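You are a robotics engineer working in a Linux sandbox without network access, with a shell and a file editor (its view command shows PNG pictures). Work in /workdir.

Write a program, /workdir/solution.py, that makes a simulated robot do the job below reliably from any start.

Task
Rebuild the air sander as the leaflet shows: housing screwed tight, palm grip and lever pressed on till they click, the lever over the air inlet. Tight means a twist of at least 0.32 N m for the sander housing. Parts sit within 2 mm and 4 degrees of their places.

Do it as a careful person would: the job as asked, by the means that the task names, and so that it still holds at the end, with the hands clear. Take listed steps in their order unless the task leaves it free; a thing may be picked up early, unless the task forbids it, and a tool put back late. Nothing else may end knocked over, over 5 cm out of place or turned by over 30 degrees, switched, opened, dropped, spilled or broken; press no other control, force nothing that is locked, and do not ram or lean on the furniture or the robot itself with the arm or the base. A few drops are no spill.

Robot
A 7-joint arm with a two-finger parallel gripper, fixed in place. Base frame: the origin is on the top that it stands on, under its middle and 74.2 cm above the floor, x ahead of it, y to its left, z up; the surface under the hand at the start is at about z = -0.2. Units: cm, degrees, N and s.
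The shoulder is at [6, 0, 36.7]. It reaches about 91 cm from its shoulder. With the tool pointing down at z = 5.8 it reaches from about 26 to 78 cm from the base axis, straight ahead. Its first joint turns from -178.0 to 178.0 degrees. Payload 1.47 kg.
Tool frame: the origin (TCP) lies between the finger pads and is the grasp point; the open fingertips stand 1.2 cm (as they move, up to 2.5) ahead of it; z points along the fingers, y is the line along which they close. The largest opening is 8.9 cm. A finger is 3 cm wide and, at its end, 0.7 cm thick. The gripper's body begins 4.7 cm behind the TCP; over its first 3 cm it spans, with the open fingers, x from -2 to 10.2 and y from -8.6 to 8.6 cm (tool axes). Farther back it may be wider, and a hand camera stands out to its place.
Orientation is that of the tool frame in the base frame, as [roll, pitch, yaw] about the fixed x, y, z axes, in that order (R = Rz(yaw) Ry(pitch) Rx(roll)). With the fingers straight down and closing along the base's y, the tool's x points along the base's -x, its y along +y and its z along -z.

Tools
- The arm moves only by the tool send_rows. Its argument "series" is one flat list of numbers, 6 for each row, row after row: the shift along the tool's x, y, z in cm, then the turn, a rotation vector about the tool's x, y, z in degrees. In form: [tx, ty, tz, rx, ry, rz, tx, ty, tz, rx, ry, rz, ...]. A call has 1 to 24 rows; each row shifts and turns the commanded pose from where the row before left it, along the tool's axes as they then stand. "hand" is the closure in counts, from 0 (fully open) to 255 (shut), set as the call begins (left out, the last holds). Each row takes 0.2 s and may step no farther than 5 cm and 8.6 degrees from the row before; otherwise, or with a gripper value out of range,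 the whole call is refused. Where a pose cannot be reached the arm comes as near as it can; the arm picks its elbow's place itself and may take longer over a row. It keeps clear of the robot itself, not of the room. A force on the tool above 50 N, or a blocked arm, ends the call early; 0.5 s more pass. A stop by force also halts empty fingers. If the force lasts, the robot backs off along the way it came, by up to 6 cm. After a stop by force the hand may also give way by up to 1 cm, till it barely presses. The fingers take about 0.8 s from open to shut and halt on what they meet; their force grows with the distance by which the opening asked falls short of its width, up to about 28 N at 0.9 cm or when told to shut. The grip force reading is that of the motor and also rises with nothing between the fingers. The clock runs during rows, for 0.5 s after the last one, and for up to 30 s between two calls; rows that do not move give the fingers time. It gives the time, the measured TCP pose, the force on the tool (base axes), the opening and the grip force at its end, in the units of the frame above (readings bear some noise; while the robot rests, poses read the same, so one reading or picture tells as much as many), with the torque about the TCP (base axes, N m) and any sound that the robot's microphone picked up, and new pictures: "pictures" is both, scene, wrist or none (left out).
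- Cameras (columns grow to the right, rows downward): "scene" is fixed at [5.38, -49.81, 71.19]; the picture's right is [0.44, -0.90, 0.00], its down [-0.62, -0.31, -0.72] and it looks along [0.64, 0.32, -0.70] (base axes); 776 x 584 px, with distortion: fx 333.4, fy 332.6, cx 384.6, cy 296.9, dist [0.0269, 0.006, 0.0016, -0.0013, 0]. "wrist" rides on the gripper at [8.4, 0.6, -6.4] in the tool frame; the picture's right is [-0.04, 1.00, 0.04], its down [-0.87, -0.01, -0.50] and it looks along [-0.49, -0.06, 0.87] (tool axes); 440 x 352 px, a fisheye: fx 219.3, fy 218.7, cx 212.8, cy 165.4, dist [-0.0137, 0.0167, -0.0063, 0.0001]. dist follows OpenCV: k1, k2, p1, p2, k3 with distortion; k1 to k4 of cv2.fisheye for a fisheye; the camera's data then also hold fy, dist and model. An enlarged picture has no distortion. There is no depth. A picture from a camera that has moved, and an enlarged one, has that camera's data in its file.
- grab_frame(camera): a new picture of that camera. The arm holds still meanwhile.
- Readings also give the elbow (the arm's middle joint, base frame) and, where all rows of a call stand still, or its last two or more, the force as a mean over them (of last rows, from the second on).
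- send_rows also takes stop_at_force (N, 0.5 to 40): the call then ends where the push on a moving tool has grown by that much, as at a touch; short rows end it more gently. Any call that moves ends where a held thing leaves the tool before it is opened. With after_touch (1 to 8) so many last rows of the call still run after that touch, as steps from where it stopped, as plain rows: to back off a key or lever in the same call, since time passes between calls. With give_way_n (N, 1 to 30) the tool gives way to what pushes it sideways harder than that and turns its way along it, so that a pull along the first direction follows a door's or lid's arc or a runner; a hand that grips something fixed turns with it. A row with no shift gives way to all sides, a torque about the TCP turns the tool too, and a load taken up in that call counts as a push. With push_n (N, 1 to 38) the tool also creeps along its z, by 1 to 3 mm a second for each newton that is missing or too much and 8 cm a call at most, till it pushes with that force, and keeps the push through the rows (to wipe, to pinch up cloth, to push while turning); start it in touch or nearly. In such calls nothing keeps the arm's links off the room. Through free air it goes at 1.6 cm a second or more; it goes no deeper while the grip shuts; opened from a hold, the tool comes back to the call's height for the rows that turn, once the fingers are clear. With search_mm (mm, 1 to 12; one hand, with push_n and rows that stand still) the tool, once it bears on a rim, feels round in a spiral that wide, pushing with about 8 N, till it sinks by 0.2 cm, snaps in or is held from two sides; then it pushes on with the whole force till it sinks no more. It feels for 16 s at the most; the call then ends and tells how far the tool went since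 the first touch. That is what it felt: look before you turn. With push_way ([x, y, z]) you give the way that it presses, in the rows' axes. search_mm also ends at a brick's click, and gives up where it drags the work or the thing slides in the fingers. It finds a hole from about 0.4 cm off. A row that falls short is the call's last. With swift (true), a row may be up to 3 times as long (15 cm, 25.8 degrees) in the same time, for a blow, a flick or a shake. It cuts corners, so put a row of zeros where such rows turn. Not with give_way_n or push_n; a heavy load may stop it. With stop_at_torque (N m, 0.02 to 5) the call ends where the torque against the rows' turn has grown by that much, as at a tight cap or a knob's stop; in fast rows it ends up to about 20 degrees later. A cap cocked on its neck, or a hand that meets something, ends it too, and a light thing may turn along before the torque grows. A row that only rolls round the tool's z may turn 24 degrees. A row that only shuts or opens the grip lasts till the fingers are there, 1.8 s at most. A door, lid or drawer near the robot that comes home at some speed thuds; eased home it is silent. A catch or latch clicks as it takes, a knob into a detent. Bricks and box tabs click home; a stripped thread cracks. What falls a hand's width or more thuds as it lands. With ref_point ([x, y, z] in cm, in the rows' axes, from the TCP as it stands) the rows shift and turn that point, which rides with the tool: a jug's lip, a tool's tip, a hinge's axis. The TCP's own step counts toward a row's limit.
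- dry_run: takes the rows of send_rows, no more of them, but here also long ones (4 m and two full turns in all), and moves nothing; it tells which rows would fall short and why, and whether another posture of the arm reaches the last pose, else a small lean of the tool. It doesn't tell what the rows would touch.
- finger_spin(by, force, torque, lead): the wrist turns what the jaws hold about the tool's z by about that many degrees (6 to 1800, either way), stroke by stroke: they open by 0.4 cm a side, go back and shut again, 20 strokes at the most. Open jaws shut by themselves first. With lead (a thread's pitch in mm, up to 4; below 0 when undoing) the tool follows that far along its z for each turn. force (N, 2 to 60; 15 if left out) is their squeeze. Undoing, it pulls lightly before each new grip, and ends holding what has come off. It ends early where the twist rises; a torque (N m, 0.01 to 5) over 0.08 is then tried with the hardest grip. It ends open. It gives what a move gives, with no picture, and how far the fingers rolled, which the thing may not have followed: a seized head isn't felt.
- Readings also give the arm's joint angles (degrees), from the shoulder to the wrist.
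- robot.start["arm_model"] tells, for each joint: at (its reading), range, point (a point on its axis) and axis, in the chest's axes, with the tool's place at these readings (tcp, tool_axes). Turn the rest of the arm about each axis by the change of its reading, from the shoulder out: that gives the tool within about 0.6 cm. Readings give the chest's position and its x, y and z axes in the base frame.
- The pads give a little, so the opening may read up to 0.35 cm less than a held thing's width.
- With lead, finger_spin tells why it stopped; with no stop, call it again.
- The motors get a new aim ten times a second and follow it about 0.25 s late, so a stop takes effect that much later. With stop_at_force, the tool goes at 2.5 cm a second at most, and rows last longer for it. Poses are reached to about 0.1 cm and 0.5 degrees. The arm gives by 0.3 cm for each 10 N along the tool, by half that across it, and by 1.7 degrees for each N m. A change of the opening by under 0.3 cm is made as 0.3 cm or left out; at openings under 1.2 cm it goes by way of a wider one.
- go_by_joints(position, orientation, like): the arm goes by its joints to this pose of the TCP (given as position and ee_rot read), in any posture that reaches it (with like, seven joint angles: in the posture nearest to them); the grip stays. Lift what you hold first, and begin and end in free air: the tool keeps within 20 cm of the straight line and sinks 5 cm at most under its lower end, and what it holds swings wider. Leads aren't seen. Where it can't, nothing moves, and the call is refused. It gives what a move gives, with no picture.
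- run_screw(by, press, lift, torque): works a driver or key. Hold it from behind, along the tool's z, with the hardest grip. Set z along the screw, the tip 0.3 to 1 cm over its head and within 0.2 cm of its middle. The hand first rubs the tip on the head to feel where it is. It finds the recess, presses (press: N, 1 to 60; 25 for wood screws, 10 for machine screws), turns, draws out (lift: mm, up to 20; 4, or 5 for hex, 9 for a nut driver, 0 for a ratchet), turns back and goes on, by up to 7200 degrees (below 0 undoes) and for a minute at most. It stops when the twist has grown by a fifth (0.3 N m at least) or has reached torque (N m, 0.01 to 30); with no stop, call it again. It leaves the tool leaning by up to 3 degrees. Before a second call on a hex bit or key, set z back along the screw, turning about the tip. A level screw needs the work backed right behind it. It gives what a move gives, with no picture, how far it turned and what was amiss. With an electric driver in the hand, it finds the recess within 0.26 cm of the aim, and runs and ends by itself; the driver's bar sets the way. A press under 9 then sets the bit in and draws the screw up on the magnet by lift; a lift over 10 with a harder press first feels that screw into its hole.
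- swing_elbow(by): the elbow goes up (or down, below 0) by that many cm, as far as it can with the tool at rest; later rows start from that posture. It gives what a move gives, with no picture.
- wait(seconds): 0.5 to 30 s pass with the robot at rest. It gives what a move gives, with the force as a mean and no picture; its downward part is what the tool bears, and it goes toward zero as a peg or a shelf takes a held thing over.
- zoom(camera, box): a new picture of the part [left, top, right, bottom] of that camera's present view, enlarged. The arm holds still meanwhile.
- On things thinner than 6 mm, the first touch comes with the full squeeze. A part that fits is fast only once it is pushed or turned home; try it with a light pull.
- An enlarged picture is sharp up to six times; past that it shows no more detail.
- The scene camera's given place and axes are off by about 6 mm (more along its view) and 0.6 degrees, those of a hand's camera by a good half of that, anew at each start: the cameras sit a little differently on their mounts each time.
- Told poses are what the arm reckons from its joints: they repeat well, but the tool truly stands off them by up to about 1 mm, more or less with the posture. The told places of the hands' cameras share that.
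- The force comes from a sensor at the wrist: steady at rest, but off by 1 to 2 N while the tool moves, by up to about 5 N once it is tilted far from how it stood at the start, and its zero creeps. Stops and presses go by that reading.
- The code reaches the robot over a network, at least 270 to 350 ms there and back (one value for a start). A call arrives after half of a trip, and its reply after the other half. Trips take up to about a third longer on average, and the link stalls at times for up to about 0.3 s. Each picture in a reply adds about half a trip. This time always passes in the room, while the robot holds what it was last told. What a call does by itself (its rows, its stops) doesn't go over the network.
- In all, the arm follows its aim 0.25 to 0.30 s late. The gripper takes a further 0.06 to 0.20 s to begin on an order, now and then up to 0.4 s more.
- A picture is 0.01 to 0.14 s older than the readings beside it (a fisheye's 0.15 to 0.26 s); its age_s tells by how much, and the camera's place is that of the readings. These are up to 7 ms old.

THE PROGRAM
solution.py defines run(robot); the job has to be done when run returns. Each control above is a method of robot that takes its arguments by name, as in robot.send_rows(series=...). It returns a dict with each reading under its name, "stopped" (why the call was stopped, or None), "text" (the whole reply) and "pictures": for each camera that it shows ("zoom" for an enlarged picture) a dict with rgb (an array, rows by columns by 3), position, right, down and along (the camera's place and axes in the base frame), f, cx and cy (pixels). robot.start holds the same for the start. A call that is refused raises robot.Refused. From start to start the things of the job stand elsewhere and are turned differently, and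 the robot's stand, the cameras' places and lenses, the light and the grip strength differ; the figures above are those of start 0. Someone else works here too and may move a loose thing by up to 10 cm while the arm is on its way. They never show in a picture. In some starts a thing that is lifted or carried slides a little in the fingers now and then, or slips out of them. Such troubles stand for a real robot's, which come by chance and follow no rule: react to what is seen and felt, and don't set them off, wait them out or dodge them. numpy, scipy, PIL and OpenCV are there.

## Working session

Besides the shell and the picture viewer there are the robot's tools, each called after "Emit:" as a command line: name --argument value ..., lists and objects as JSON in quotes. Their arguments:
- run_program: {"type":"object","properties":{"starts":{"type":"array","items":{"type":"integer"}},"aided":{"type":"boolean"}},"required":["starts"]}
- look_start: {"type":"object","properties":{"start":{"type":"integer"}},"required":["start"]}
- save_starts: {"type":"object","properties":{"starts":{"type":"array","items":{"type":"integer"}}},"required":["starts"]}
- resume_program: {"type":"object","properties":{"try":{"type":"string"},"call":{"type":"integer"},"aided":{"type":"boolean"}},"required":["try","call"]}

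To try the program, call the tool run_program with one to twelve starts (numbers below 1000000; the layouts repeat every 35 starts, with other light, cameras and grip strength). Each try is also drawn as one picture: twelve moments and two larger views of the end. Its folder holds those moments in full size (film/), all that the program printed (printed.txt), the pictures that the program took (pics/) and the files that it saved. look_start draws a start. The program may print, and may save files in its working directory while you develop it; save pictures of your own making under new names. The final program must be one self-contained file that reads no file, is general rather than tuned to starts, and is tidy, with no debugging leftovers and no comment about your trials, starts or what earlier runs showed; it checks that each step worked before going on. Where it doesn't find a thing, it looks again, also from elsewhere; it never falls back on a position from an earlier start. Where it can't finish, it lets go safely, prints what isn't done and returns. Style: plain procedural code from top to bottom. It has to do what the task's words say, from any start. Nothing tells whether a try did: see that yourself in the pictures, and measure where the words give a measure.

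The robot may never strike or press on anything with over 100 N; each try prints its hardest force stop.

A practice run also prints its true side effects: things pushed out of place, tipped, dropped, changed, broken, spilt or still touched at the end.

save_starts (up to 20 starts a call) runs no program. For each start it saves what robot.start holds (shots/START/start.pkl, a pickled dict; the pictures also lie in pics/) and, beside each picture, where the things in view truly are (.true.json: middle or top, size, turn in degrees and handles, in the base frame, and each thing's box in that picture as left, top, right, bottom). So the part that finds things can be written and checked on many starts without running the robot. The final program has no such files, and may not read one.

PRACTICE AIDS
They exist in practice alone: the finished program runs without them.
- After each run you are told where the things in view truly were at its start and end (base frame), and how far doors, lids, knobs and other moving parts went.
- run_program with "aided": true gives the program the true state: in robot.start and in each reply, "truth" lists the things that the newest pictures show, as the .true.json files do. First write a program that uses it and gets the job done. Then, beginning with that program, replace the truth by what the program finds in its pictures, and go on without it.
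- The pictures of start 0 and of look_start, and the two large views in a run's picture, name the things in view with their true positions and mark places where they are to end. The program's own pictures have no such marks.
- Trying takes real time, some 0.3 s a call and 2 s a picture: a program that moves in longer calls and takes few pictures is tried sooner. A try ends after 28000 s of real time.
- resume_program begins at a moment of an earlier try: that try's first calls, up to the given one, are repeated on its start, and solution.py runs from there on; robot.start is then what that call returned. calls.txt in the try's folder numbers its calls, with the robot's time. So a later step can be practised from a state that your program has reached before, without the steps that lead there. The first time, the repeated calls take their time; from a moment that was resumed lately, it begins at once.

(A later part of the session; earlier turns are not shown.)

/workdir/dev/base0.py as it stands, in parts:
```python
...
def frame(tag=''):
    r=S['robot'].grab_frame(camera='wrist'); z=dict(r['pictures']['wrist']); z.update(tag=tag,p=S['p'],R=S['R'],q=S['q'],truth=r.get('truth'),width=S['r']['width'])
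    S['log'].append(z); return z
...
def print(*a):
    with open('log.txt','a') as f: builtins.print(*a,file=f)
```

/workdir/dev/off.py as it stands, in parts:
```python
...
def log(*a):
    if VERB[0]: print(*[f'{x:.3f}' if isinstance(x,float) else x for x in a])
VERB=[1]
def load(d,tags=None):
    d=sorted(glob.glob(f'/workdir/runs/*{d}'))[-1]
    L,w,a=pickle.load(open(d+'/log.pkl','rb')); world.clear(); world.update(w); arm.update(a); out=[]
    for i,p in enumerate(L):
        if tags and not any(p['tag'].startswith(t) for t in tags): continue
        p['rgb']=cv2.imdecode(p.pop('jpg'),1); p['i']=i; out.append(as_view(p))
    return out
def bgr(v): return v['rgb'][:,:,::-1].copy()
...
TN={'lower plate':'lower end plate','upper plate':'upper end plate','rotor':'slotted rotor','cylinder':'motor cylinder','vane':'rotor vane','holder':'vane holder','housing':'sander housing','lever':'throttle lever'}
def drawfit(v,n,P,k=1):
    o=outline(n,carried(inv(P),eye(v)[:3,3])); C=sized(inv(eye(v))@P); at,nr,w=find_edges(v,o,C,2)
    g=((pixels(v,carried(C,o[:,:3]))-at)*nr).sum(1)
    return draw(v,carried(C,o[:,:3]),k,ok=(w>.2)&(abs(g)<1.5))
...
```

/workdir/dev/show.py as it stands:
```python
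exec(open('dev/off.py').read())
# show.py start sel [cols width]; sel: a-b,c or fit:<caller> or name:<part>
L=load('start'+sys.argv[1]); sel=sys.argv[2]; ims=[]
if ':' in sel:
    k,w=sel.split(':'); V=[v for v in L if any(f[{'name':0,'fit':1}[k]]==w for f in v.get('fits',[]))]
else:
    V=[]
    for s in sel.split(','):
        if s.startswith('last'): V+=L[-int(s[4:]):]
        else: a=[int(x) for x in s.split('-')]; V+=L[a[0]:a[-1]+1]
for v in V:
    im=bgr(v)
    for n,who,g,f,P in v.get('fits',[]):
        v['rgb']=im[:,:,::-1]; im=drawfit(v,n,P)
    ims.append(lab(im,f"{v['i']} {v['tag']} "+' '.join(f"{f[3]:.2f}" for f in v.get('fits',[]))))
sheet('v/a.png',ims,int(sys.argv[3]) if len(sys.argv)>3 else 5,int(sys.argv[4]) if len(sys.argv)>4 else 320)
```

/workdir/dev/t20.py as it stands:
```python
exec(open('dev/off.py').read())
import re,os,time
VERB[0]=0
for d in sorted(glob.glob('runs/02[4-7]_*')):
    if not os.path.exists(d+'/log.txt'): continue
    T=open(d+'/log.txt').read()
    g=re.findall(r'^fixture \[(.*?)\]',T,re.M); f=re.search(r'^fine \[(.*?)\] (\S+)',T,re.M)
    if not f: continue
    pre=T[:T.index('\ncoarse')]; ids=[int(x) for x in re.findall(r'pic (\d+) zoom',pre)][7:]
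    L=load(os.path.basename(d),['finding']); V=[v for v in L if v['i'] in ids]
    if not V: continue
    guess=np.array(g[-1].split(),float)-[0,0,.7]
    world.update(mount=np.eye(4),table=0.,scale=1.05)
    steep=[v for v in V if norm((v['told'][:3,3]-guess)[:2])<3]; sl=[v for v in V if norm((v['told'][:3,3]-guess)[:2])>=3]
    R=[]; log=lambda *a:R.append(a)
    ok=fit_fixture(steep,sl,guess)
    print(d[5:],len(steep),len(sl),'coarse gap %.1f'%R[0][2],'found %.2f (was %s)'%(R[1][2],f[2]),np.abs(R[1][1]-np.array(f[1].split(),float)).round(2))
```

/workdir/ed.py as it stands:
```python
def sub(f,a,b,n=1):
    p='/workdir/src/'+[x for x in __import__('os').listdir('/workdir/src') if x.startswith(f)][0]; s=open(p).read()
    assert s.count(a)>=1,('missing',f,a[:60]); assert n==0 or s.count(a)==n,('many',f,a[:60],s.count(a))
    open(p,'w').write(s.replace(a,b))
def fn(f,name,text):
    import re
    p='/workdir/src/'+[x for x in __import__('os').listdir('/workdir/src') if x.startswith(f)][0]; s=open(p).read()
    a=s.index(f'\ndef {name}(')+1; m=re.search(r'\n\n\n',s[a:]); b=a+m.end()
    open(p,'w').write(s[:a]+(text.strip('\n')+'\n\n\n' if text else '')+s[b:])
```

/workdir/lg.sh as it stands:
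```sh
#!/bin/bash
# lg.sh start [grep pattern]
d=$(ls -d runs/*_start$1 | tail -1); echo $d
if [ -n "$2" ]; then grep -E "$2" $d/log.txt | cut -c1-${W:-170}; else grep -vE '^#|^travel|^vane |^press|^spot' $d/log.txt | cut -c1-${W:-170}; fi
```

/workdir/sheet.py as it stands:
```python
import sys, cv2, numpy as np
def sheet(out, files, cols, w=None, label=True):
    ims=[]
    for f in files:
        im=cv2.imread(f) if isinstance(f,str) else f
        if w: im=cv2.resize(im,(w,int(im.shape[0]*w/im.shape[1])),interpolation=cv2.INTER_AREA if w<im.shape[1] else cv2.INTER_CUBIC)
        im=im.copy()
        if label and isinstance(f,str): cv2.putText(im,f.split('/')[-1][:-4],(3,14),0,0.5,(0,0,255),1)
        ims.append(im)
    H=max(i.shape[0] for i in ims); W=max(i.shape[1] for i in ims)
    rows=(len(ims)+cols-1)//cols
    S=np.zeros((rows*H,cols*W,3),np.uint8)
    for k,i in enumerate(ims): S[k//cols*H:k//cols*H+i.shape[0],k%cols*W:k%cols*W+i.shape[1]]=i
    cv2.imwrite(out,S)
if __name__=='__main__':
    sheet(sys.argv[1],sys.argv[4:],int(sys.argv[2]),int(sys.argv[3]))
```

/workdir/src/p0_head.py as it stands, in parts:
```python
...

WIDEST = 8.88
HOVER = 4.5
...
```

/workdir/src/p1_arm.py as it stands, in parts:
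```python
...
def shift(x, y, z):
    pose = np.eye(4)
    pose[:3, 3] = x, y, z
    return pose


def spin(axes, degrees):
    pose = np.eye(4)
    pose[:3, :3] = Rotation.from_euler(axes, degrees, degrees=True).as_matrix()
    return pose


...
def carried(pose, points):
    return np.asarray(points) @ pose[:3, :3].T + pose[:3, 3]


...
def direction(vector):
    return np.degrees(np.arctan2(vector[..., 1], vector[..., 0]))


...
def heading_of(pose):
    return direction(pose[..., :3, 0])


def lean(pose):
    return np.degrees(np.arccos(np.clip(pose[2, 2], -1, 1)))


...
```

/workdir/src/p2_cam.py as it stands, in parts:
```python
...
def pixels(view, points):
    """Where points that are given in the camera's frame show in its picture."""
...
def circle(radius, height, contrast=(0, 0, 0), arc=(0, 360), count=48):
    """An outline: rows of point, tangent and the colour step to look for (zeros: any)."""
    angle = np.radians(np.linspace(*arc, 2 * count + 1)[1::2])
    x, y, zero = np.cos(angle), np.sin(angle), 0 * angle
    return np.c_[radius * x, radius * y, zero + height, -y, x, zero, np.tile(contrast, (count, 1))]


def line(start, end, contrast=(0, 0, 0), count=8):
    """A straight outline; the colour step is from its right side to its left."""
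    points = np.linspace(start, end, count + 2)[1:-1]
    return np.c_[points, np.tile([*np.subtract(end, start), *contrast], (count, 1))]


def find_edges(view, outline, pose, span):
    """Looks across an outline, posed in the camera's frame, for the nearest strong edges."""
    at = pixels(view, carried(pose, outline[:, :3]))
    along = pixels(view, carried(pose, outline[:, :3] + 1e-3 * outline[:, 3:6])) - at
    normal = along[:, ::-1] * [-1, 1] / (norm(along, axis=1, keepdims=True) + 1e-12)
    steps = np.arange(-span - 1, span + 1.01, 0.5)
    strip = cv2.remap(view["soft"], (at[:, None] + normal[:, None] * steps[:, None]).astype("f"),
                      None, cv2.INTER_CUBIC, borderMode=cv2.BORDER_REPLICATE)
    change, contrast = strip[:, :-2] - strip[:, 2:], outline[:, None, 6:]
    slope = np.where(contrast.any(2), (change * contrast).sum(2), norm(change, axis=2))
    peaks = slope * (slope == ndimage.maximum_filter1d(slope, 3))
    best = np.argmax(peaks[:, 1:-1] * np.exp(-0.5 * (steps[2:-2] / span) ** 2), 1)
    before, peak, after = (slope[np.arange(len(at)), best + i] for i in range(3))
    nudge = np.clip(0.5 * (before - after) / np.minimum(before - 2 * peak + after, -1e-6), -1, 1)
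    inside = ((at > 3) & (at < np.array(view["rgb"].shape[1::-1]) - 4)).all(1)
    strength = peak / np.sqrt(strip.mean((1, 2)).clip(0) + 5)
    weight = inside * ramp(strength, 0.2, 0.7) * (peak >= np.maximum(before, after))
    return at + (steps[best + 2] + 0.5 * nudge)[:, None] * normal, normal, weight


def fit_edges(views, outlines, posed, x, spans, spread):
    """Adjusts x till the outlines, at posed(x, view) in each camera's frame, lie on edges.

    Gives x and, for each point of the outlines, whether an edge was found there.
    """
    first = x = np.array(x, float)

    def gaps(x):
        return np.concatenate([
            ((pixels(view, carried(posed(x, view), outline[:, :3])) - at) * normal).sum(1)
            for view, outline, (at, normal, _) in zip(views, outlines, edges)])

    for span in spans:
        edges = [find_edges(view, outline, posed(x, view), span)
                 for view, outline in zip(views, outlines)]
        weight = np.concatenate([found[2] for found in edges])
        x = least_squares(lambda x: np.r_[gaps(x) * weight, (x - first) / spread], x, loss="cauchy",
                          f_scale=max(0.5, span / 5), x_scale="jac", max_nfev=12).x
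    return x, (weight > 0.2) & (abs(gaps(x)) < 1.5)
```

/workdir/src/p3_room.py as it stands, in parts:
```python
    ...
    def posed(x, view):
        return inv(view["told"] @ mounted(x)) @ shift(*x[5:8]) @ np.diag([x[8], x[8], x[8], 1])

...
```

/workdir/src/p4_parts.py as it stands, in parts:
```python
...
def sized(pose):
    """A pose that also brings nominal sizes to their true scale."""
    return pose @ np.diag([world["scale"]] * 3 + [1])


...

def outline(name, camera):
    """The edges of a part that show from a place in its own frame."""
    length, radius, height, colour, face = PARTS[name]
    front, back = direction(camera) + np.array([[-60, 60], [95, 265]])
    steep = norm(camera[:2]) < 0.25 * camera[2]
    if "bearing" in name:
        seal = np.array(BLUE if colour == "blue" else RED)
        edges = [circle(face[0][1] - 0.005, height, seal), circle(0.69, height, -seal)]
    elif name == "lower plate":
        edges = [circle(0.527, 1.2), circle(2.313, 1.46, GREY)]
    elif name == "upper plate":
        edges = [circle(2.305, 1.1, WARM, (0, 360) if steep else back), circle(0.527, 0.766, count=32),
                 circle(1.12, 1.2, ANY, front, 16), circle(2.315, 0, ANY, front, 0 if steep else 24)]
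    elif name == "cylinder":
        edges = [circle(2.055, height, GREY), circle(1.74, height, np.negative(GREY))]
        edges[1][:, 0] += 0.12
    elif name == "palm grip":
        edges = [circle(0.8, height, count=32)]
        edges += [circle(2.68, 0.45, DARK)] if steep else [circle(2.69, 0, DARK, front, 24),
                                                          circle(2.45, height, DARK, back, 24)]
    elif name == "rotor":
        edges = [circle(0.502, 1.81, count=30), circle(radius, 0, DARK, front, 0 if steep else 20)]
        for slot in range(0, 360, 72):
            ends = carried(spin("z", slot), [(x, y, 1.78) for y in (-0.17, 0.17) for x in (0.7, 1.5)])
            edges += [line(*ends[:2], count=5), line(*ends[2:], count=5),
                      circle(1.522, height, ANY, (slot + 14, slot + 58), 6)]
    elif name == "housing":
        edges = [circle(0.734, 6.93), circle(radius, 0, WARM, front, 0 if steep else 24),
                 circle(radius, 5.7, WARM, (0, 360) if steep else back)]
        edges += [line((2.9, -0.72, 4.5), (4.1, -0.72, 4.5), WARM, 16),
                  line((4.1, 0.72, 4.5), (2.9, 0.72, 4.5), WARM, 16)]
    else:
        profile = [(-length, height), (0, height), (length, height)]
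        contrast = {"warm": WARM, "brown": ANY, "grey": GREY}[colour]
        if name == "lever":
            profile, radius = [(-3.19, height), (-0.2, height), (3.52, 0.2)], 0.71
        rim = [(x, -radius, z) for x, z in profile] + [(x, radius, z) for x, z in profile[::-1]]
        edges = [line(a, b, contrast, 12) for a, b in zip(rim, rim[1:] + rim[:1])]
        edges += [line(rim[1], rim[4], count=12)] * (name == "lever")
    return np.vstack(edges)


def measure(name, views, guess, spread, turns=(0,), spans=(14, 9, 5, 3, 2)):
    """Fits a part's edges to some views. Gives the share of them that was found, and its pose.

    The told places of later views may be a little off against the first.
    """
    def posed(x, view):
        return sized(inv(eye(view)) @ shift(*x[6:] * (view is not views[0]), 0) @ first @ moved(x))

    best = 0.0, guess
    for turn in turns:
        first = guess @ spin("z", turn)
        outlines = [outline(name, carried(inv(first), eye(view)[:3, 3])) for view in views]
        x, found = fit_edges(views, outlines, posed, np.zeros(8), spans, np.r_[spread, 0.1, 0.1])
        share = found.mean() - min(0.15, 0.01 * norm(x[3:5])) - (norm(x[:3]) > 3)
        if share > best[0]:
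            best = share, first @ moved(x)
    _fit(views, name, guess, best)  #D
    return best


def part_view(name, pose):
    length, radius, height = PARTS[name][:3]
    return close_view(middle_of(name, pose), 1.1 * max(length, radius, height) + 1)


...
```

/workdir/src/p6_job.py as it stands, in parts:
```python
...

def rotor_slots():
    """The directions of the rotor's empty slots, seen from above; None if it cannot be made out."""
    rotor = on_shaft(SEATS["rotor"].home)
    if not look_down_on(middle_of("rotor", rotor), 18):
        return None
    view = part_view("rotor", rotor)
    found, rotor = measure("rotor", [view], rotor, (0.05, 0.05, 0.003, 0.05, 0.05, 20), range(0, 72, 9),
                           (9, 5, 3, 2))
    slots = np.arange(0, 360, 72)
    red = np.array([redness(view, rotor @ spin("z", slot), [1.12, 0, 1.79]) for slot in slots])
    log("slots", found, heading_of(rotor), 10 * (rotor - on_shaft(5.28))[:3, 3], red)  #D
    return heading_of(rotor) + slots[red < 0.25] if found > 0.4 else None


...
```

View /workdir/v/a.png

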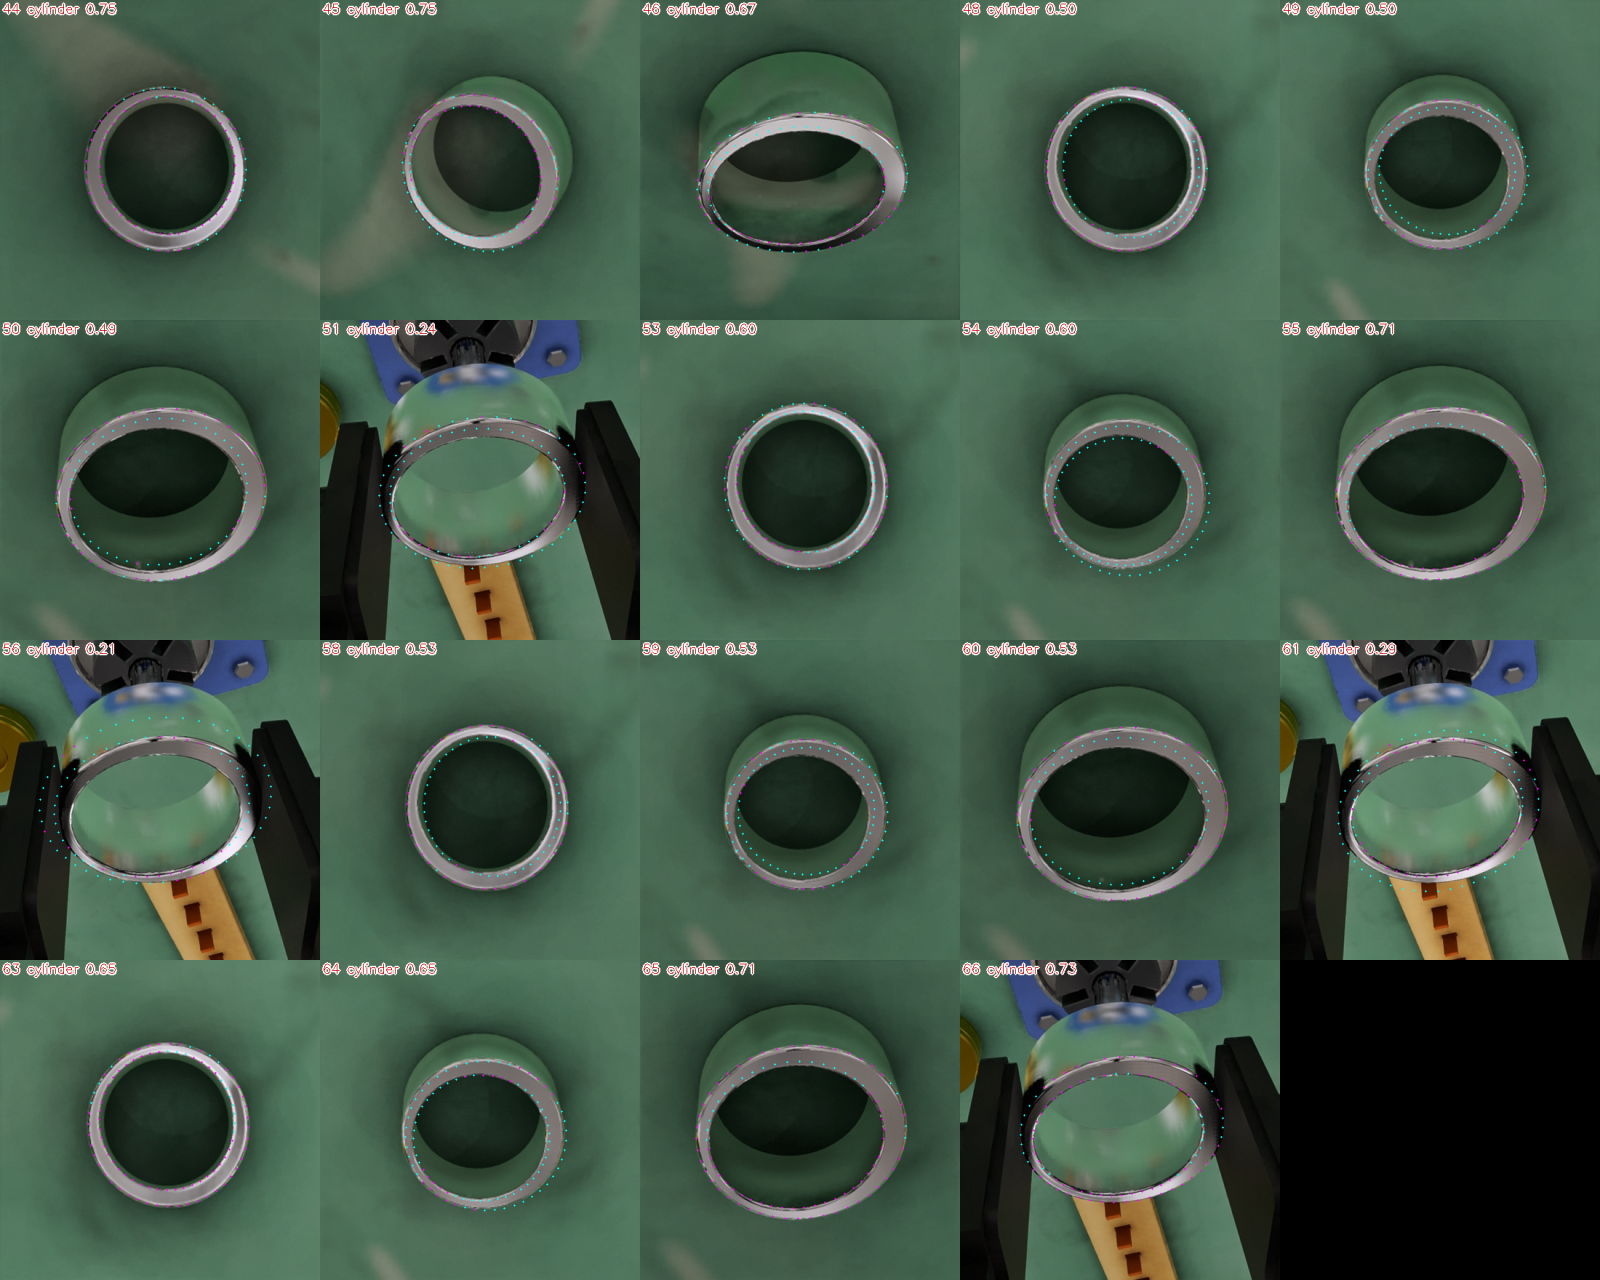

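```bash
cd /workdir && python3 - <<'E'
from ed import *
fn('p2','fit_edges','''
def fit_edges(views, outlines, posed, x, spans, spread):
    """Adjusts x till the outlines, at posed(x, view) in each camera's frame, lie on edges.

    Gives x and, for each point of the outlines, whether an edge was found there.
    """
    first = x = np.array(x, float)

    def gaps(x):
        return np.concatenate([
            ((pixels(view, carried(posed(x, view), outline[:, :3])) - at) * normal).sum(1)
            for view, outline, (at, normal, _) in zip(views, outlines, edges)])

    for span in spans:
        edges = [find_edges(view, outline, posed(x, view), span)
                 for view, outline in zip(views, outlines)]
        seen = np.concatenate([found[2] for found in edges])
        gap = gaps(x)
        rates = np.transpose([(gaps(x + 0.01 * way) - gap) / 0.01 for way in np.diag(spread)])
        step = np.zeros(len(x))
        for tolerance in np.geomspace(span, max(0.5, span / 5), 6):
            trusted = rates.T * seen / (1 + ((gap + rates @ step) / tolerance) ** 2) / EDGE_DOUBT ** 2
            step = np.linalg.solve(trusted @ rates + np.eye(len(x)), (first - x) / spread - trusted @ gap)
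        x = x + step * spread
    return x, (seen > 0.2) & (abs(gaps(x)) < 1.5)
''')
sub('p0','''WIDEST = 8.88''','''EDGE_DOUBT = 2.0  # pixels

WIDEST = 8.88''')
sub('p4','np.r_[spread, 0.1, 0.1]','np.r_[spread, 0.03, 0.03]')
E
python3 dev/t20.py | cut -c1-120
cat > dev/cal.py <<'E'
# gathers recorded groups of views per part
exec(open('dev/off.py').read())
import os
def groups(pats=('02[5-7]','029','03?')):
    G={}
    for d in sorted(sum([glob.glob(f'runs/{p}_*') for p in pats],[])):
        if not os.path.exists(d+'/log.pkl'): continue
        L=load(os.path.basename(d)); cur=None
        for v in L:
            for n,who,g,f,P in v.get('fits',[])[-1:]:
                v['eye']=v['told']@v['mount']; v['who']=who; v['d']=d[5:]; v['guess']=g; v['f0']=f; v['P0']=P
                if who=='inspect' and cur and cur['n']==n and cur['views'][-1]['i']==v['i']-1 and len(cur['views'])==1 and cur['who']=='inspect': cur['views'].append(v)
                else: cur=dict(n=n,who=who,views=[v]); G.setdefault(n,[]).append(cur)
    return G
def setw(v): world.update(mount=v['mount'],scale=v['scale'],table=v['table'],foot=v['foot'])
def truth(n,v,P):
    T=[t for t in v['truth'] or [] if t['name']==TN.get(n,n)]
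    if not T: return None
    return min(T,key=lambda t:norm(P[:3,3]-t['centre']))
E
cat > dev/t23.py <<'E'
exec(open('dev/cal.py').read())
G=groups(); VERB[0]=0
for n in G:
    for who in ('inspect','look_again','check_hold'):
        R=[]
        for g in [g for g in G[n] if g['who']==who][:16]:
            v=g['views'][0]; setw(v)
            if who=='inspect': f,P=measure(n,g['views'],v['guess'],(.3,.3,.08,1,1,60 if n=='cylinder' else 10),{"rotor": range(0, 72, 12), "cylinder": range(0, 360, 60), "holder": (-4, 0, 4),"lever": (-3, 3, 177, 183)}.get(n,(0,)))
            elif who=='look_again': f,P=measure(n,[v],v['guess'],(0.2, 0.2, 0.003, 0.05, 0.05, 30 if n=='cylinder' else 5),spans=(12,7,4,2))
            else: f,P=measure(n,[v],v['guess'],(0.1, 0.1, 0.05, 0.5, 0.5, 30 if n=='cylinder' else 5))
            R.append([100*v['f0'],100*f,10*norm((P-v['P0'])[:2,3]),10*(P-v['guess'])[2,3],lean(P)])
        if R: R=np.array(R); print(n.ljust(13),who[:5],len(R),'med',np.median(R,0).round(1),'min',R.min(0).round(1),'max',R.max(0)[2:].round(1))
E
python3 dev/t23.py
```

```text
025_start177 5 3 coarse gap 0.5 found 0.86 (was 0.859) [0.   0.   0.01 0.   0.   0.   0.   0.   0.  ]
025_start209 5 3 coarse gap 0.7 found 0.91 (was 0.914) [0.   0.   0.   0.01 0.   0.   0.   0.   0.  ]
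026_start177 5 3 coarse gap 0.7 found 0.82 (was 0.798) [0.01 0.02 0.02 0.06 0.03 0.   0.   0.   0.  ]
026_start209 5 3 coarse gap 0.5 found 0.91 (was 0.901) [0.   0.   0.   0.01 0.01 0.   0.   0.   0.  ]
027_start210 5 3 coarse gap 0.5 found 0.86 (was 0.853) [0.   0.   0.01 0.01 0.01 0.   0.   0.   0.  ]
027_start211 5 3 coarse gap 0.6 found 0.85 (was 0.850) [0. 0. 0. 0. 0. 0. 0. 0. 0.]
027_start213 5 3 coarse gap 0.6 found 0.82 (was 0.815) [0.   0.   0.   0.01 0.01 0.   0.   0.   0.  ]
027_start214 5 3 coarse gap 0.4 found 0.87 (was 0.866) [0. 0. 0. 0. 0. 0. 0. 0. 0.]
027_start215 5 3 coarse gap 0.5 found 0.86 (was 0.853) [0. 0. 0. 0. 0. 0. 0. 0. 0.]
027_start216 5 3 coarse gap 0.5 found 0.87 (was 0.870) [0. 0. 0. 0. 0. 0. 0. 0. 0.]
027_start217 5 3 coarse gap 0.5 found 0.90 (was 0.892) [0. 0. 0. 0. 0. 0. 0. 0. 0.]
027_start218 5 3 coarse gap 0.7 found 0.80 (was 0.534) [0.03 0.   0.28 3.07 5.68 0.03 0.08 0.39 0.02]
027_start219 5 3 coarse gap 0.4 found 0.84 (was 0.837) [0.   0.   0.01 0.02 0.02 0.   0.   0.   0.  ]
027_start220 5 3 coarse gap 0.9 found 0.75 (was 0.762) [0.03 0.02 0.11 0.05 0.05 0.   0.   0.03 0.  ]
large bearing inspe 13 med [99.8 99.8  0.  -0.3  0.2] min [99.1 99.6  0.  -0.7  0.1] max [0.1 0.3 0.4]
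large bearing look_ 13 med [100. 100.   0.   0.   0.] min [99.4 79.2  0.  -0.   0. ] max [1.2 0.  0.9]
large bearing check 12 med [99.8 99.9  0.1  0.1  0.1] min [95.4 95.5  0.  -0.2  0.1] max [0.5 0.5 0.4]
lower plate   inspe 15 med [90.1 90.9  0.1 -0.5  0.2] min [65.1 66.1  0.  -1.2  0.1] max [0.5 1.  0.7]
lower plate   look_ 15 med [96.4 94.8  0.  -0.   0. ] min [ 3.1  5.2  0.  -0.   0. ] max [0.9 0.  0.7]
lower plate   check 12 med [83.2 81.   0.5 -0.1  0.2] min [69.6 66.4  0.1 -0.3  0. ] max [1.6 0.6 0.5]
rotor         inspe 13 med [94.  93.6  0.2 -0.   0.2] min [71.6 83.6  0.  -0.3  0.1] max [1.  0.6 0.6]
rotor         look_ 13 med [83.8 84.6  0.  -0.   0. ] min [73.7 67.7  0.  -0.   0. ] max [1.2 0.  3.4]
rotor         check 12 med [78.9 81.7  0.1  0.   0.3] min [68.8 69.6  0.  -0.4  0.1] max [0.4 0.4 0.4]
cylinder      inspe 16 med [75.1 88.1  0.3 -0.8  0.3] min [50.2 82.   0.1 -1.2  0.2] max [ 1.2 -0.2  0.6]
cylinder      look_ 16 med [71.3 73.4  0.1 -0.   0. ] min [ 0.  0.  0. -0.  0.] max [1.2 0.  3.9]
cylinder      check 15 med [69.4 65.5  0.4 -0.2  0.2] min [20.6 32.1  0.  -0.5  0.1] max [11.8  0.2  0.6]
vane          look_ 16 med [97.9 98.6  0.   0.   0. ] min [94.4 94.4  0.  -0.   0. ] max [0. 0. 0.]
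vane          check 9 med [ 0.  77.7  0.8  0.   0.1] min [ 0.  62.4  0.2 -0.3  0. ] max [1.1 0.2 0.1]
holder        inspe 16 med [97.9 94.9  0.3 -0.2  0.3] min [71.8 87.8  0.  -0.4  0.1] max [1.9 0.1 0.5]
upper plate   inspe 10 med [85.6 85.7  0.1  0.   0.4] min [81.3 77.4  0.  -0.4  0.1] max [0.4 0.6 0.6]
upper plate   look_ 10 med [89.7 84.6  0.1  0.   0. ] min [72.5 68.3  0.   0.   0. ] max [1.1 0.  0. ]
upper plate   check 9 med [92.9 94.4  0.2  0.5  0.6] min [72.1 78.   0.   0.   0.2] max [1.  0.9 0.9]
small bearing inspe 11 med [99.8 99.9  0.  -0.3  0.1] min [99.7 99.8  0.  -0.7  0. ] max [0.1 0.1 0.2]
small bearing look_ 11 med [100. 100.   0.  -0.   0.] min [100. 100.   0.  -0.   0.] max [0. 0. 0.]
small bearing check 9 med [99.8 99.9  0.1 -0.1  0.1] min [82.8 94.7  0.  -0.3  0.1] max [0.8 0.5 0.3]
housing       inspe 6 med [78.4 78.7  0.3  0.2  0.2] min [77.  76.4  0.2 -0.1  0.1] max [0.7 0.7 0.3]
housing       look_ 6 med [64.2 64.5  0.3  0.   0. ] min [59.7 61.2  0.1 -0.   0. ] max [1. 0. 0.]
housing       check 1 med [64.7 61.  11.9  0.1  0.2] min [64.7 61.  11.9  0.1  0.2] max [11.9  0.1  0.2]
palm grip     inspe 7 med [72.  63.   0.1  0.2  0.4] min [68.1 62.2  0.1  0.1  0.1] max [0.2 0.7 0.7]
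palm grip     look_ 7 med [81.2 81.2  0.  -0.   0. ] min [68.7 68.7  0.  -0.   0. ] max [0.1 0.  0. ]
palm grip     check 5 med [84.4 74.9  0.2 -0.3  0.1] min [78.  74.9  0.  -0.5  0.1] max [0.5 0.1 0.1]
lever         inspe 10 med [86.4 87.   0.1 -0.4  1. ] min [81.  80.2  0.  -0.8  0.1] max [0.5 0.4 1.6]
lever         look_ 10 med [77.8 85.7  0.1 -0.   0. ] min [56.  71.4  0.  -0.   0. ] max [0.2 0.  0. ]
lever         check 8 med [81.8 80.2  1.3 -0.2  0.2] min [75.9 72.6  0.4 -0.5  0. ] max [2.4 0.1 0.3]
```

```bash
cd /workdir && python3 - <<'E'
from ed import *
sub('p4','''            profile, radius = [(-3.19, height), (-0.2, height), (3.52, 0.2)], 0.71''','''            profile, radius = [(-3.17, height), (-0.2, height), (3.49, 0.2)], 0.72''')
sub('p4','''        edges += [line(rim[1], rim[4], count=12)] * (name == "lever")
''','''        if name == "lever":
            edges += [line((-0.22, -radius, height), (-0.22, radius, height), LIGHT, 12),
                      line((-0.17, radius, height), (-0.17, -radius, height), LIGHT, 12)]
''')
E
cat > dev/t24.py <<'E'
exec(open('dev/cal.py').read())
import inspect as _i
src=open('src/p4_parts.py').read(); a=src.index('def outline'); b=src.index('\n\n\n',a)
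exec(src[a:b].replace('def outline','def segs').replace('np.vstack(edges)','edges'))
G=groups(); VERB[0]=0
for n in sys.argv[1:]:
    items=[]
    for g in G[n][:60]:
        v=g['views'][0]; setw(v); who=g['who']
        if who=='rotor_slots': continue
        gs=v['guess'] if who=='check_hold' else shift(*v['P0'][:2,3],v['table']+(.29*v['scale'] if n=='vane' else 0))@spin('z',heading_of(v['P0']))
        f,P=measure(n,g['views'],gs,(.2,.2,.03,.2,.2,60 if n=='cylinder' else 10),range(0,360,60) if n=='cylinder' else (0,))
        if f>.55: items.append((g,P))
    keys={}; D={}; X=np.zeros((len(items),6))
    for it,span in enumerate((5,3,3,2,2)):
        rows=[]
        for j,(g,P) in enumerate(items):
            for v in g['views']:
                setw(v); cam=carried(inv(P),v['eye'][:3,3]); S=segs(n,cam); st=norm(cam[:2])<.25*cam[2]
                for k,s in enumerate(S):
                    if not len(s): continue
                    key=(k,round(float(np.hypot(*s[0,:2])),2) if not PARTS[n].length and n!='cylinder' else 0,round(s[0,2],2)); kk=keys.setdefault(key,len(keys)); d=D.setdefault(kk,np.zeros(2))
                    out=np.c_[s[:,4],-s[:,3],0*s[:,0]]; out/=norm(out,axis=1,keepdims=True)
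                    def pts(d): return s[:,:3]+d[0]*out+[0,0,d[1]]
                    def C(x): return sized(inv(v['eye'])@shift(*x[4:]*(v is not g['views'][0]),0)@P@shift(*x[:3])@spin('z',x[3]))
                    at,nr,w=find_edges(v,np.c_[pts(d),s[:,3:]],C(X[j]),span)
                    f=lambda x,d:((pixels(v,carried(C(x),pts(d)))-at)*nr).sum(1)
                    r=f(X[j],d); Jx=np.array([(f(X[j]+1e-3*e,d)-r)/1e-3 for e in np.eye(6)]).T; Jd=np.array([(f(X[j],d+1e-3*e)-r)/1e-3 for e in np.eye(2)]).T
                    rows.append((j,kk,r,Jx,Jd,w/(1+(r/max(.7,span/4))**2),g['who'][0]+'s'*int(st),w))
        N=6*len(items)+2*len(keys); A=np.zeros((N,N)); b=np.zeros(N)
        for j,kk,r,Jx,Jd,w,_,_ in rows:
            ix=np.r_[6*j:6*j+6,6*len(items)+2*kk:6*len(items)+2*kk+2]; J=np.c_[Jx,Jd]
            A[np.ix_(ix,ix)]+=J.T*w@J/4; b[ix]-=J.T*w@r/4
        pr=np.r_[np.tile([.3,.3,.02,20,.02,.02],len(items)),np.tile([.2,.2],len(keys))]**-2.; cur=np.r_[X.ravel(),np.ravel([D[k] for k in range(len(keys))])]
        cur+=np.linalg.solve(A+np.diag(pr),b-pr*cur); X=cur[:6*len(items)].reshape(-1,6)
        for k in range(len(keys)): D[k]=cur[6*len(items)+2*k:][:2]
    print(n,len(items),'mean z',{w:round(float(np.mean([x[2] for x,(g,_) in zip(X,items) if g['who']==w])),3) for w in {g['who'] for g,_ in items}})
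    for key,k in keys.items():
        print('  ',key[0],key[1],key[2],'->d',D[k],{t:int(100*np.mean(np.concatenate([(abs(r[2])<1.5)&(r[7]>.2) for r in rows if r[1]==k and r[6]==t]))) for t in sorted({r[6] for r in rows if r[1]==k})})
E
python3 dev/t24.py 'lower plate' cylinder 'upper plate' housing 'palm grip' lever vane holder
```

```text
lower plate 41 mean z {'check_hold': 0.005, 'look_again': 0.003, 'inspect': -0.007}
   0 0.53 1.2 ->d [ 0.003 -0.035] {'c': 88, 'i': 91, 'is': 94, 'l': 98}
   1 2.31 1.46 ->d [ 0.003 -0.039] {'c': 66, 'i': 85, 'is': 74, 'l': 94}
cylinder 50 mean z {'check_hold': 0.006, 'look_again': -0.002, 'inspect': -0.003}
   0 0 1.86 ->d [ 0.002 -0.034] {'c': 59, 'i': 91, 'is': 86, 'l': 90, 'ls': 83}
   1 0 1.86 ->d [-0.018 -0.035] {'c': 79, 'i': 94, 'is': 97, 'l': 81, 'ls': 100}
upper plate 29 mean z {'check_hold': 0.001, 'look_again': -0.0, 'inspect': -0.001}
   0 2.3 1.1 ->d [ 0.018 -0.047] {'c': 85, 'i': 100, 'is': 97}
   1 0.53 0.77 ->d [ 0.013 -0.066] {'c': 98, 'i': 88, 'is': 70, 'l': 91}
   2 1.12 1.2 ->d [ 0.005 -0.082] {'c': 89, 'i': 100, 'is': 96, 'l': 100}
   0 2.31 1.1 ->d [-0.013 -0.011] {'c': 92, 'i': 97, 'l': 99}
   3 2.31 0.0 ->d [-0.    -0.128] {'c': 97, 'i': 98, 'l': 93}
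   3 2.32 0.0 ->d [ 0.015 -0.102] {'c': 100}
housing 12 mean z {'check_hold': 0.005, 'look_again': 0.001, 'inspect': -0.002}
   0 0.73 6.93 ->d [ 0.005 -0.057] {'c': 89, 'i': 80, 'is': 96, 'l': 84}
   2 2.7 5.7 ->d [0.003 0.029] {'c': 31, 'i': 85, 'is': 93, 'l': 75}
   3 3.06 4.5 ->d [0.158 0.008] {'c': 75, 'i': 65, 'is': 71, 'l': 38}
   4 4.09 4.5 ->d [-0.055 -0.058] {'c': 6, 'i': 31, 'is': 35, 'l': 57}
   1 2.7 0.0 ->d [-0.003 -0.06 ] {'c': 79, 'i': 100, 'l': 73}
palm grip 18 mean z {'check_hold': -0.001, 'look_again': 0.003, 'inspect': -0.003}
   0 0.8 1.2 ->d [-0.003  0.001] {'c': 98, 'i': 100, 'is': 100, 'l': 100}
   1 2.68 0.45 ->d [0.043 0.039] {'is': 92}
   1 2.69 0.0 ->d [0.012 0.039] {'c': 100, 'i': 99, 'l': 97}
   2 2.45 1.2 ->d [ 0.159 -0.23 ] {'c': 98, 'i': 80, 'l': 91}
lever 28 mean z {'check_hold': -0.002, 'look_again': 0.004, 'inspect': -0.003}
   0 0 0.97 ->d [0.006 0.002] {'c': 68, 'i': 99, 'is': 100, 'l': 98}
   1 0 0.91 ->d [ 0.001 -0.002] {'c': 67, 'i': 86, 'is': 100, 'l': 85}
   2 0 0.2 ->d [ 0.002 -0.068] {'c': 98, 'i': 100, 'is': 100, 'l': 100}
   3 0 0.26 ->d [ 0.003 -0.031] {'c': 84, 'i': 100, 'is': 100, 'l': 99}
   4 0 0.97 ->d [ 0.009 -0.05 ] {'c': 55, 'i': 100, 'is': 99, 'l': 88}
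   5 0 0.97 ->d [ 0.018 -0.024] {'c': 87, 'i': 31, 'is': 80, 'l': 83}
   6 0 0.97 ->d [-0.014 -0.083] {'c': 88, 'i': 100, 'is': 99, 'l': 80}
   7 0 0.97 ->d [ 0.01  -0.069] {'c': 13, 'i': 100, 'is': 100, 'l': 71}
vane 60 mean z {'check_hold': 0.0, 'standing_vanes': 0.0, 'look_again': -0.0}
   0 0 1.79 ->d [ 0.002 -0.022] {'c': 85, 'l': 97, 's': 100, 'ss': 100}
   1 0 1.79 ->d [-0.002  0.029] {'c': 87, 'l': 95, 's': 100, 'ss': 100}
   2 0 1.79 ->d [0.024 0.044] {'c': 68, 'l': 99, 's': 91, 'ss': 94}
   3 0 1.79 ->d [-0.002  0.049] {'c': 79, 'l': 97, 's': 100, 'ss': 100}
   4 0 1.79 ->d [ 0.001 -0.012] {'c': 70, 'l': 97, 's': 100, 'ss': 88}
   5 0 1.79 ->d [ 0.034 -0.054] {'c': 90, 'l': 100, 's': 100, 'ss': 100}
holder 59 mean z {'inspect': -0.0}
   0 0 1.01 ->d [ 0.024 -0.169] {'i': 99, 'is': 100}
   1 0 1.01 ->d [ 0.025 -0.176] {'i': 93, 'is': 100}
   2 0 1.01 ->d [ 0.03  -0.103] {'i': 80, 'is': 97}
   3 0 1.01 ->d [ 0.025 -0.151] {'i': 96, 'is': 99}
   4 0 1.01 ->d [ 0.027 -0.171] {'i': 94, 'is': 100}
   5 0 1.01 ->d [ 0.027 -0.075] {'i': 98, 'is': 100}
```

```bash
cd /workdir && python3 - <<'E'
from ed import *
fn('p4','outline','''
def outline(name, camera):
    """The edges of a part that show from a place in its own frame."""
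    length, radius, height, colour, face = PARTS[name]
    front, back = direction(camera) + np.array([[-60, 60], [95, 265]])
    steep = norm(camera[:2]) < 0.25 * camera[2]
    far_side, near_count = ((0, 360), 0) if steep else (back, 24)
    if "bearing" in name:
        seal = np.array(BLUE if colour == "blue" else RED)
        edges = [circle(face[0][1] - 0.005, height, seal), circle(0.69, height, -seal)]
    elif name == "lower plate":
        edges = [circle(0.53, 1.165), circle(2.316, 1.42, GREY)]
    elif name == "upper plate":
        edges = [circle(2.31, 1.07, WARM, far_side), circle(0.54, 0.7, count=32),
                 circle(1.125, 1.12, ANY, front, 16), circle(2.315, -0.12, ANY, front, near_count)]
    elif name == "cylinder":
        edges = [circle(2.057, 1.826, GREY), circle(1.722, 1.826, np.negative(GREY))]
        edges[1][:, 0] += 0.12
    elif name == "palm grip":
        edges = [circle(0.797, height, count=32), circle(2.7, 0.04, DARK, front, near_count),
                 circle(*((2.72, 0.49) if steep else (2.61, 0.97)), DARK, far_side, 32)]
    elif name == "rotor":
        edges = [circle(0.502, 1.81, count=30), circle(radius, 0, DARK, front, near_count)]
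        for slot in range(0, 360, 72):
            ends = carried(spin("z", slot), [(x, y, 1.78) for y in (-0.17, 0.17) for x in (0.7, 1.5)])
            edges += [line(*ends[:2], count=5), line(*ends[2:], count=5),
                      circle(1.522, height, ANY, (slot + 14, slot + 58), 6)]
    elif name == "housing":
        edges = [circle(0.739, 6.87), circle(radius, -0.06, WARM, front, near_count),
                 circle(radius, 5.73, WARM, far_side),
                 line((2.9, -0.77, 4.5), (4.1, -0.77, 4.5), WARM, 16),
                 line((4.1, 0.77, 4.5), (2.9, 0.77, 4.5), WARM, 16)]
    elif name == "lever":
        edges = strip([(-3.19, 0.945), (-0.2, 0.92), (3.49, 0.13)], 0.725, GREY)
        edges += [line((x, -y, 0.895), (x, y, 0.895), LIGHT, 12) for x, y in ((-0.234, 0.7), (-0.18, -0.7))]
    else:
        edges = strip([(-length, height), (0, height), (length, height)], radius,
                      WARM if name == "holder" else ANY)
    return np.vstack(edges)
''')
sub('p2','''def find_edges(''','''def strip(profile, half_width, contrast):
    """The outlines around a strip that follows a profile of x and z."""
    rim = [(x, -half_width, z) for x, z in profile] + [(x, half_width, z) for x, z in profile[::-1]]
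    return [line(a, b, contrast, 12) for a, b in zip(rim, rim[1:] + rim[:1])]


def find_edges(''')
E
cat > dev/t25.py <<'E'
exec(open('dev/off.py').read())
ims=[]
for s in (211,213,216,217,220):
    L=load(f'027_start{s}',['lever','housing'])
    V=[v for v in L if any(f[0]=='housing' for f in v.get('fits',[]))]
    for v in (V[0],V[-1]): ims.append(drawfit(v,'housing',v['fits'][0][-1]))
    ims.append(bgr([v for v in L if v['i']==V[-1]['i']+1][0]))
    ims.append(bgr([v for v in L if v['tag']=='lever'][0]))
sheet('v/a.png',[ims[i+4*j] for i in range(4) for j in range(5)],5,330)
E
python3 dev/t25.py
```

```text
(no output)
```

View /workdir/v/a.png

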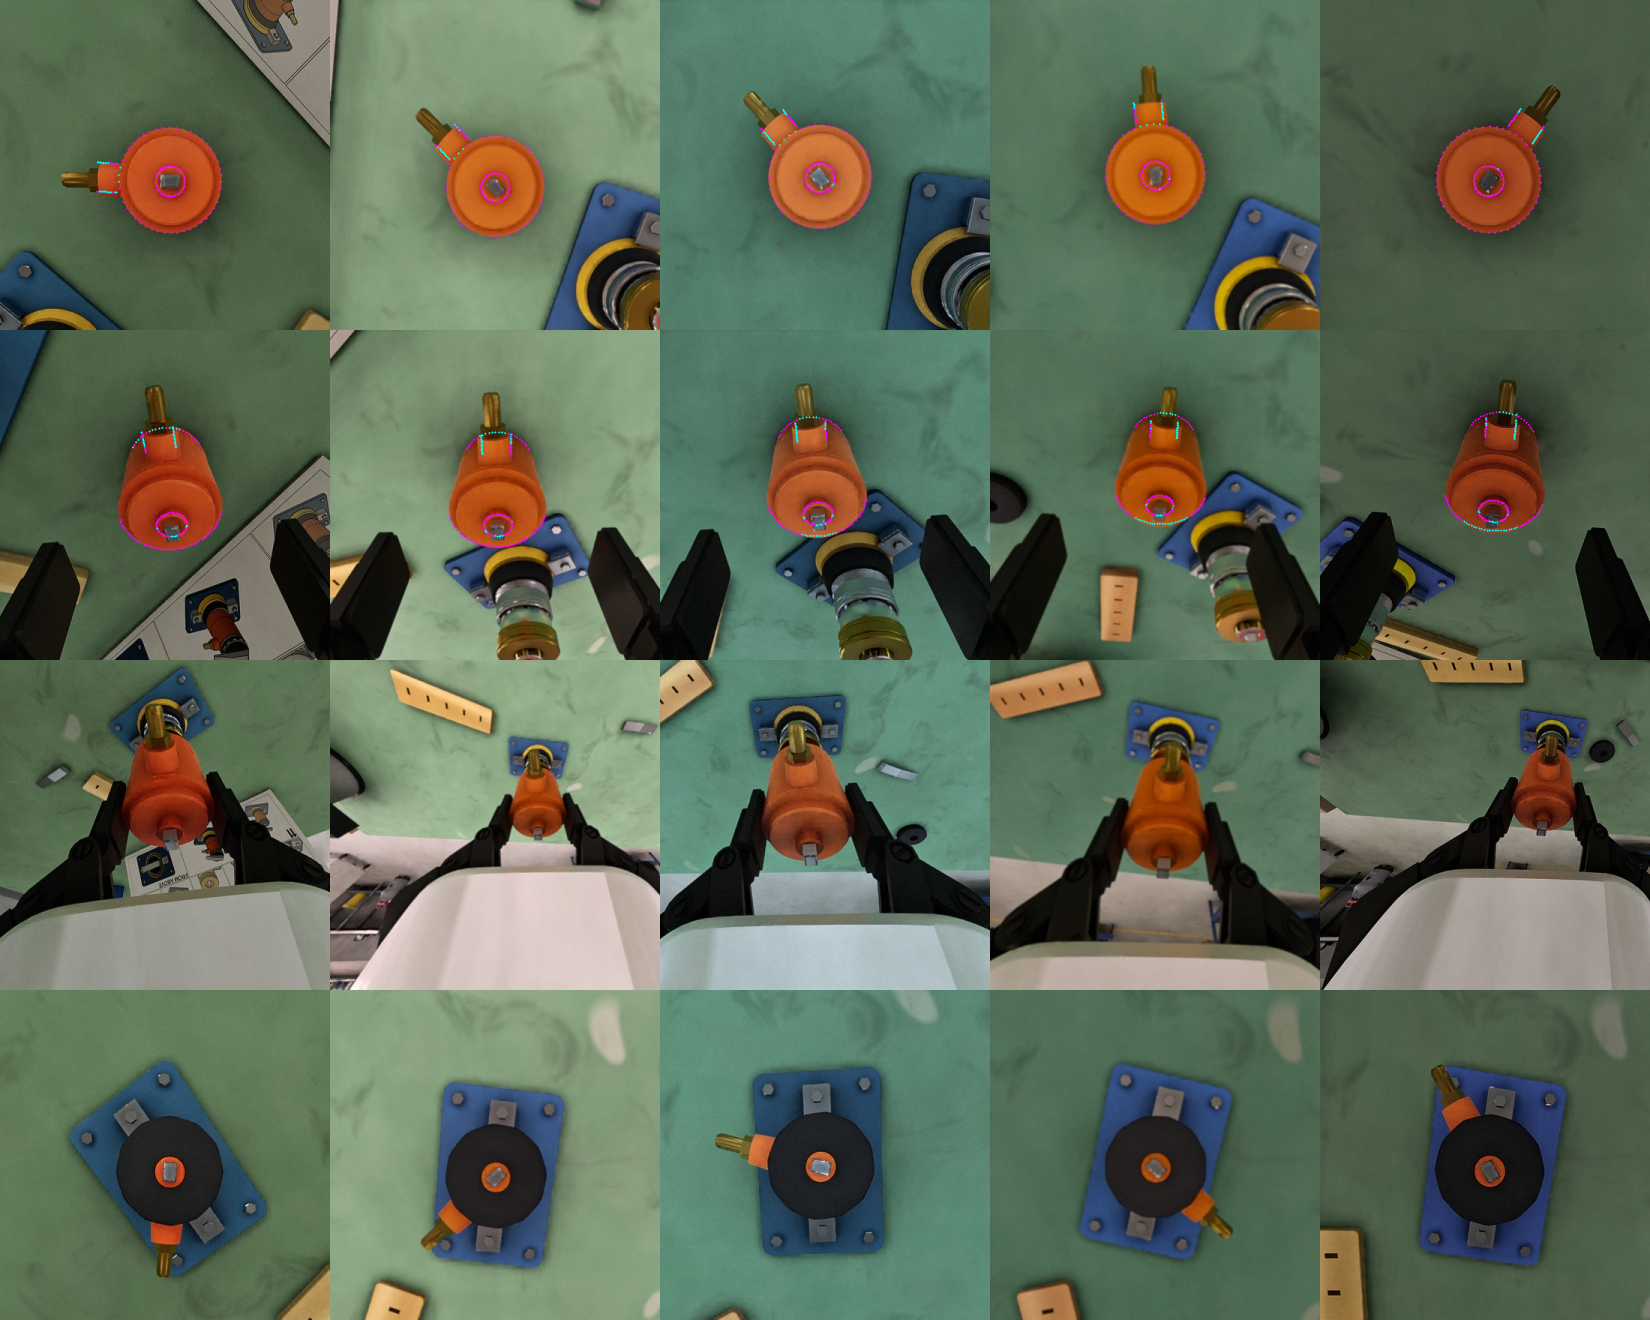

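```bash
cd /workdir && python3 - <<'E'
from ed import *
sub('p4','''                 circle(radius, 5.73, WARM, far_side),
                 line((2.9, -0.77, 4.5), (4.1, -0.77, 4.5), WARM, 16),
                 line((4.1, 0.77, 4.5), (2.9, 0.77, 4.5), WARM, 16)]
''','''                 circle(radius, 5.73, WARM, far_side)]
        edges += strip([(2.85, 4.5), (3.8, 4.5)], 0.75, WARM)[::2]
        edges += strip([(4.7, 4.5), (5.8, 4.5)], 0.37, WARM)[::2]
''')
sub('p4','1.1 * max(length, radius, height) + 1','1.1 * max(length, radius, 0.7 * height) + 1')
E
python3 dev/t24.py housing; for s in 210 214; do W=150 ./lg.sh $s . | awk '/===== housing/{c++} c' | grep -v wait | tail -14; done; python3 dev/show.py 210 last3 3 400; cp v/a.png v/b.png; python3 dev/show.py 214 last3 3 400; python3 -c "
import cv2,numpy as np
cv2.imwrite('v/a.png',np.vstack([cv2.imread('v/b.png'),cv2.imread('v/a.png')]))"
```

```text
housing 12 mean z {'inspect': -0.001, 'look_again': 0.0}
   0 0.74 6.87 ->d [-0.001 -0.008] {'i': 84, 'is': 94, 'l': 85}
   2 2.7 5.73 ->d [0.001 0.008] {'i': 85, 'is': 94, 'l': 79}
   3 3.02 4.5 ->d [ 0.112 -0.012] {'i': 75, 'is': 100, 'l': 97}
   4 3.8 4.5 ->d [ 0.122 -0.228] {'i': 58, 'is': 100, 'l': 100}
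   5 4.8 4.5 ->d [ 0.025 -0.111] {'i': 100, 'is': 100, 'l': 100}
   6 5.73 4.5 ->d [ 0.036 -0.108] {'i': 83, 'is': 100, 'l': 97}
   1 2.7 -0.06 ->d [0.004 0.03 ] {'i': 100, 'l': 74}
===== housing
#610 1005.9 send [55.19, -13.36, 13.64] F [0.4, 0.7, -0.6] Tz -0.010 w 8.840 {'hand': 0} 
travel [62.396  0.79  17.282] ends [4.14  3.564] gap 2.000 via 0
#611 1007.7 go_b [60.65, -7.01, 13.72] F [0.4, 0.6, -0.7] Tz -0.040 w 8.840 [ -9  24   1 129  -3   5   2] 
#612 1009.4 go_b [62.41, 0.72, 17.32] F [0.1, 0.9, -0.8] Tz -0.090 w 8.840 [  2  25  -3 139  -3 -25   2] 
#614 pic 113 zoom housing
spot housing 0.552
#615 pic 114 zoom housing
travel [ 49.341 -12.177  36.774] ends [ 3.584 13.665] gap 2.000 via 0
#616 1015.3 go_b [59.39, -7.2, 26.9] F [0.2, 0.8, -0.8] Tz -0.060 w 8.840 [ -8   3   1 136  -1  10   0] 
#617 1017.1 go_b [49.32, -12.26, 36.85] F [0.0, 1.1, -0.2] Tz -0.050 w 8.880 [-16 -18   0 134   0  45   0] 
#619 pic 115 zoom final
cpu 32.817
EV s
travel [66.124 31.211 37.063] ends [22.625 26.666] gap 2.000 via 0
#525 876.4 go_b [66.23, 31.07, 37.08] F [0.0, -0.4, 0.3] Tz 0.020 w 8.880 [28 27 -1 80  0 55  0] 
#527 pic 98 zoom housing
travel [68.773 40.058 20.253] ends [26.631 17.755] gap 2.000 via 0
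#528 880.9 go_b [68.79, 40.04, 20.15] F [-0.2, -0.4, -0.3] Tz 0.030 w 8.880 [32 45  1 85 -1 20  1] 
#530 pic 99 zoom housing
spot housing 0.683
#531 pic 100 zoom housing
travel [42.776 28.261 37.063] ends [15.256 14.335] gap 2.000 via 0
#532 886.6 go_b [57.04, 35.84, 32.07] F [-0.7, -0.3, -0.1] Tz 0.000 w 8.880 [ 33  15   3 108  -1  33   1] 
#533 888.3 go_b [42.75, 28.24, 37.09] F [-0.5, -0.1, 0.4] Tz 0.000 w 8.880 [ 38 -15   0 131   0  46   0] 
#535 pic 101 zoom final
cpu 30.041
```

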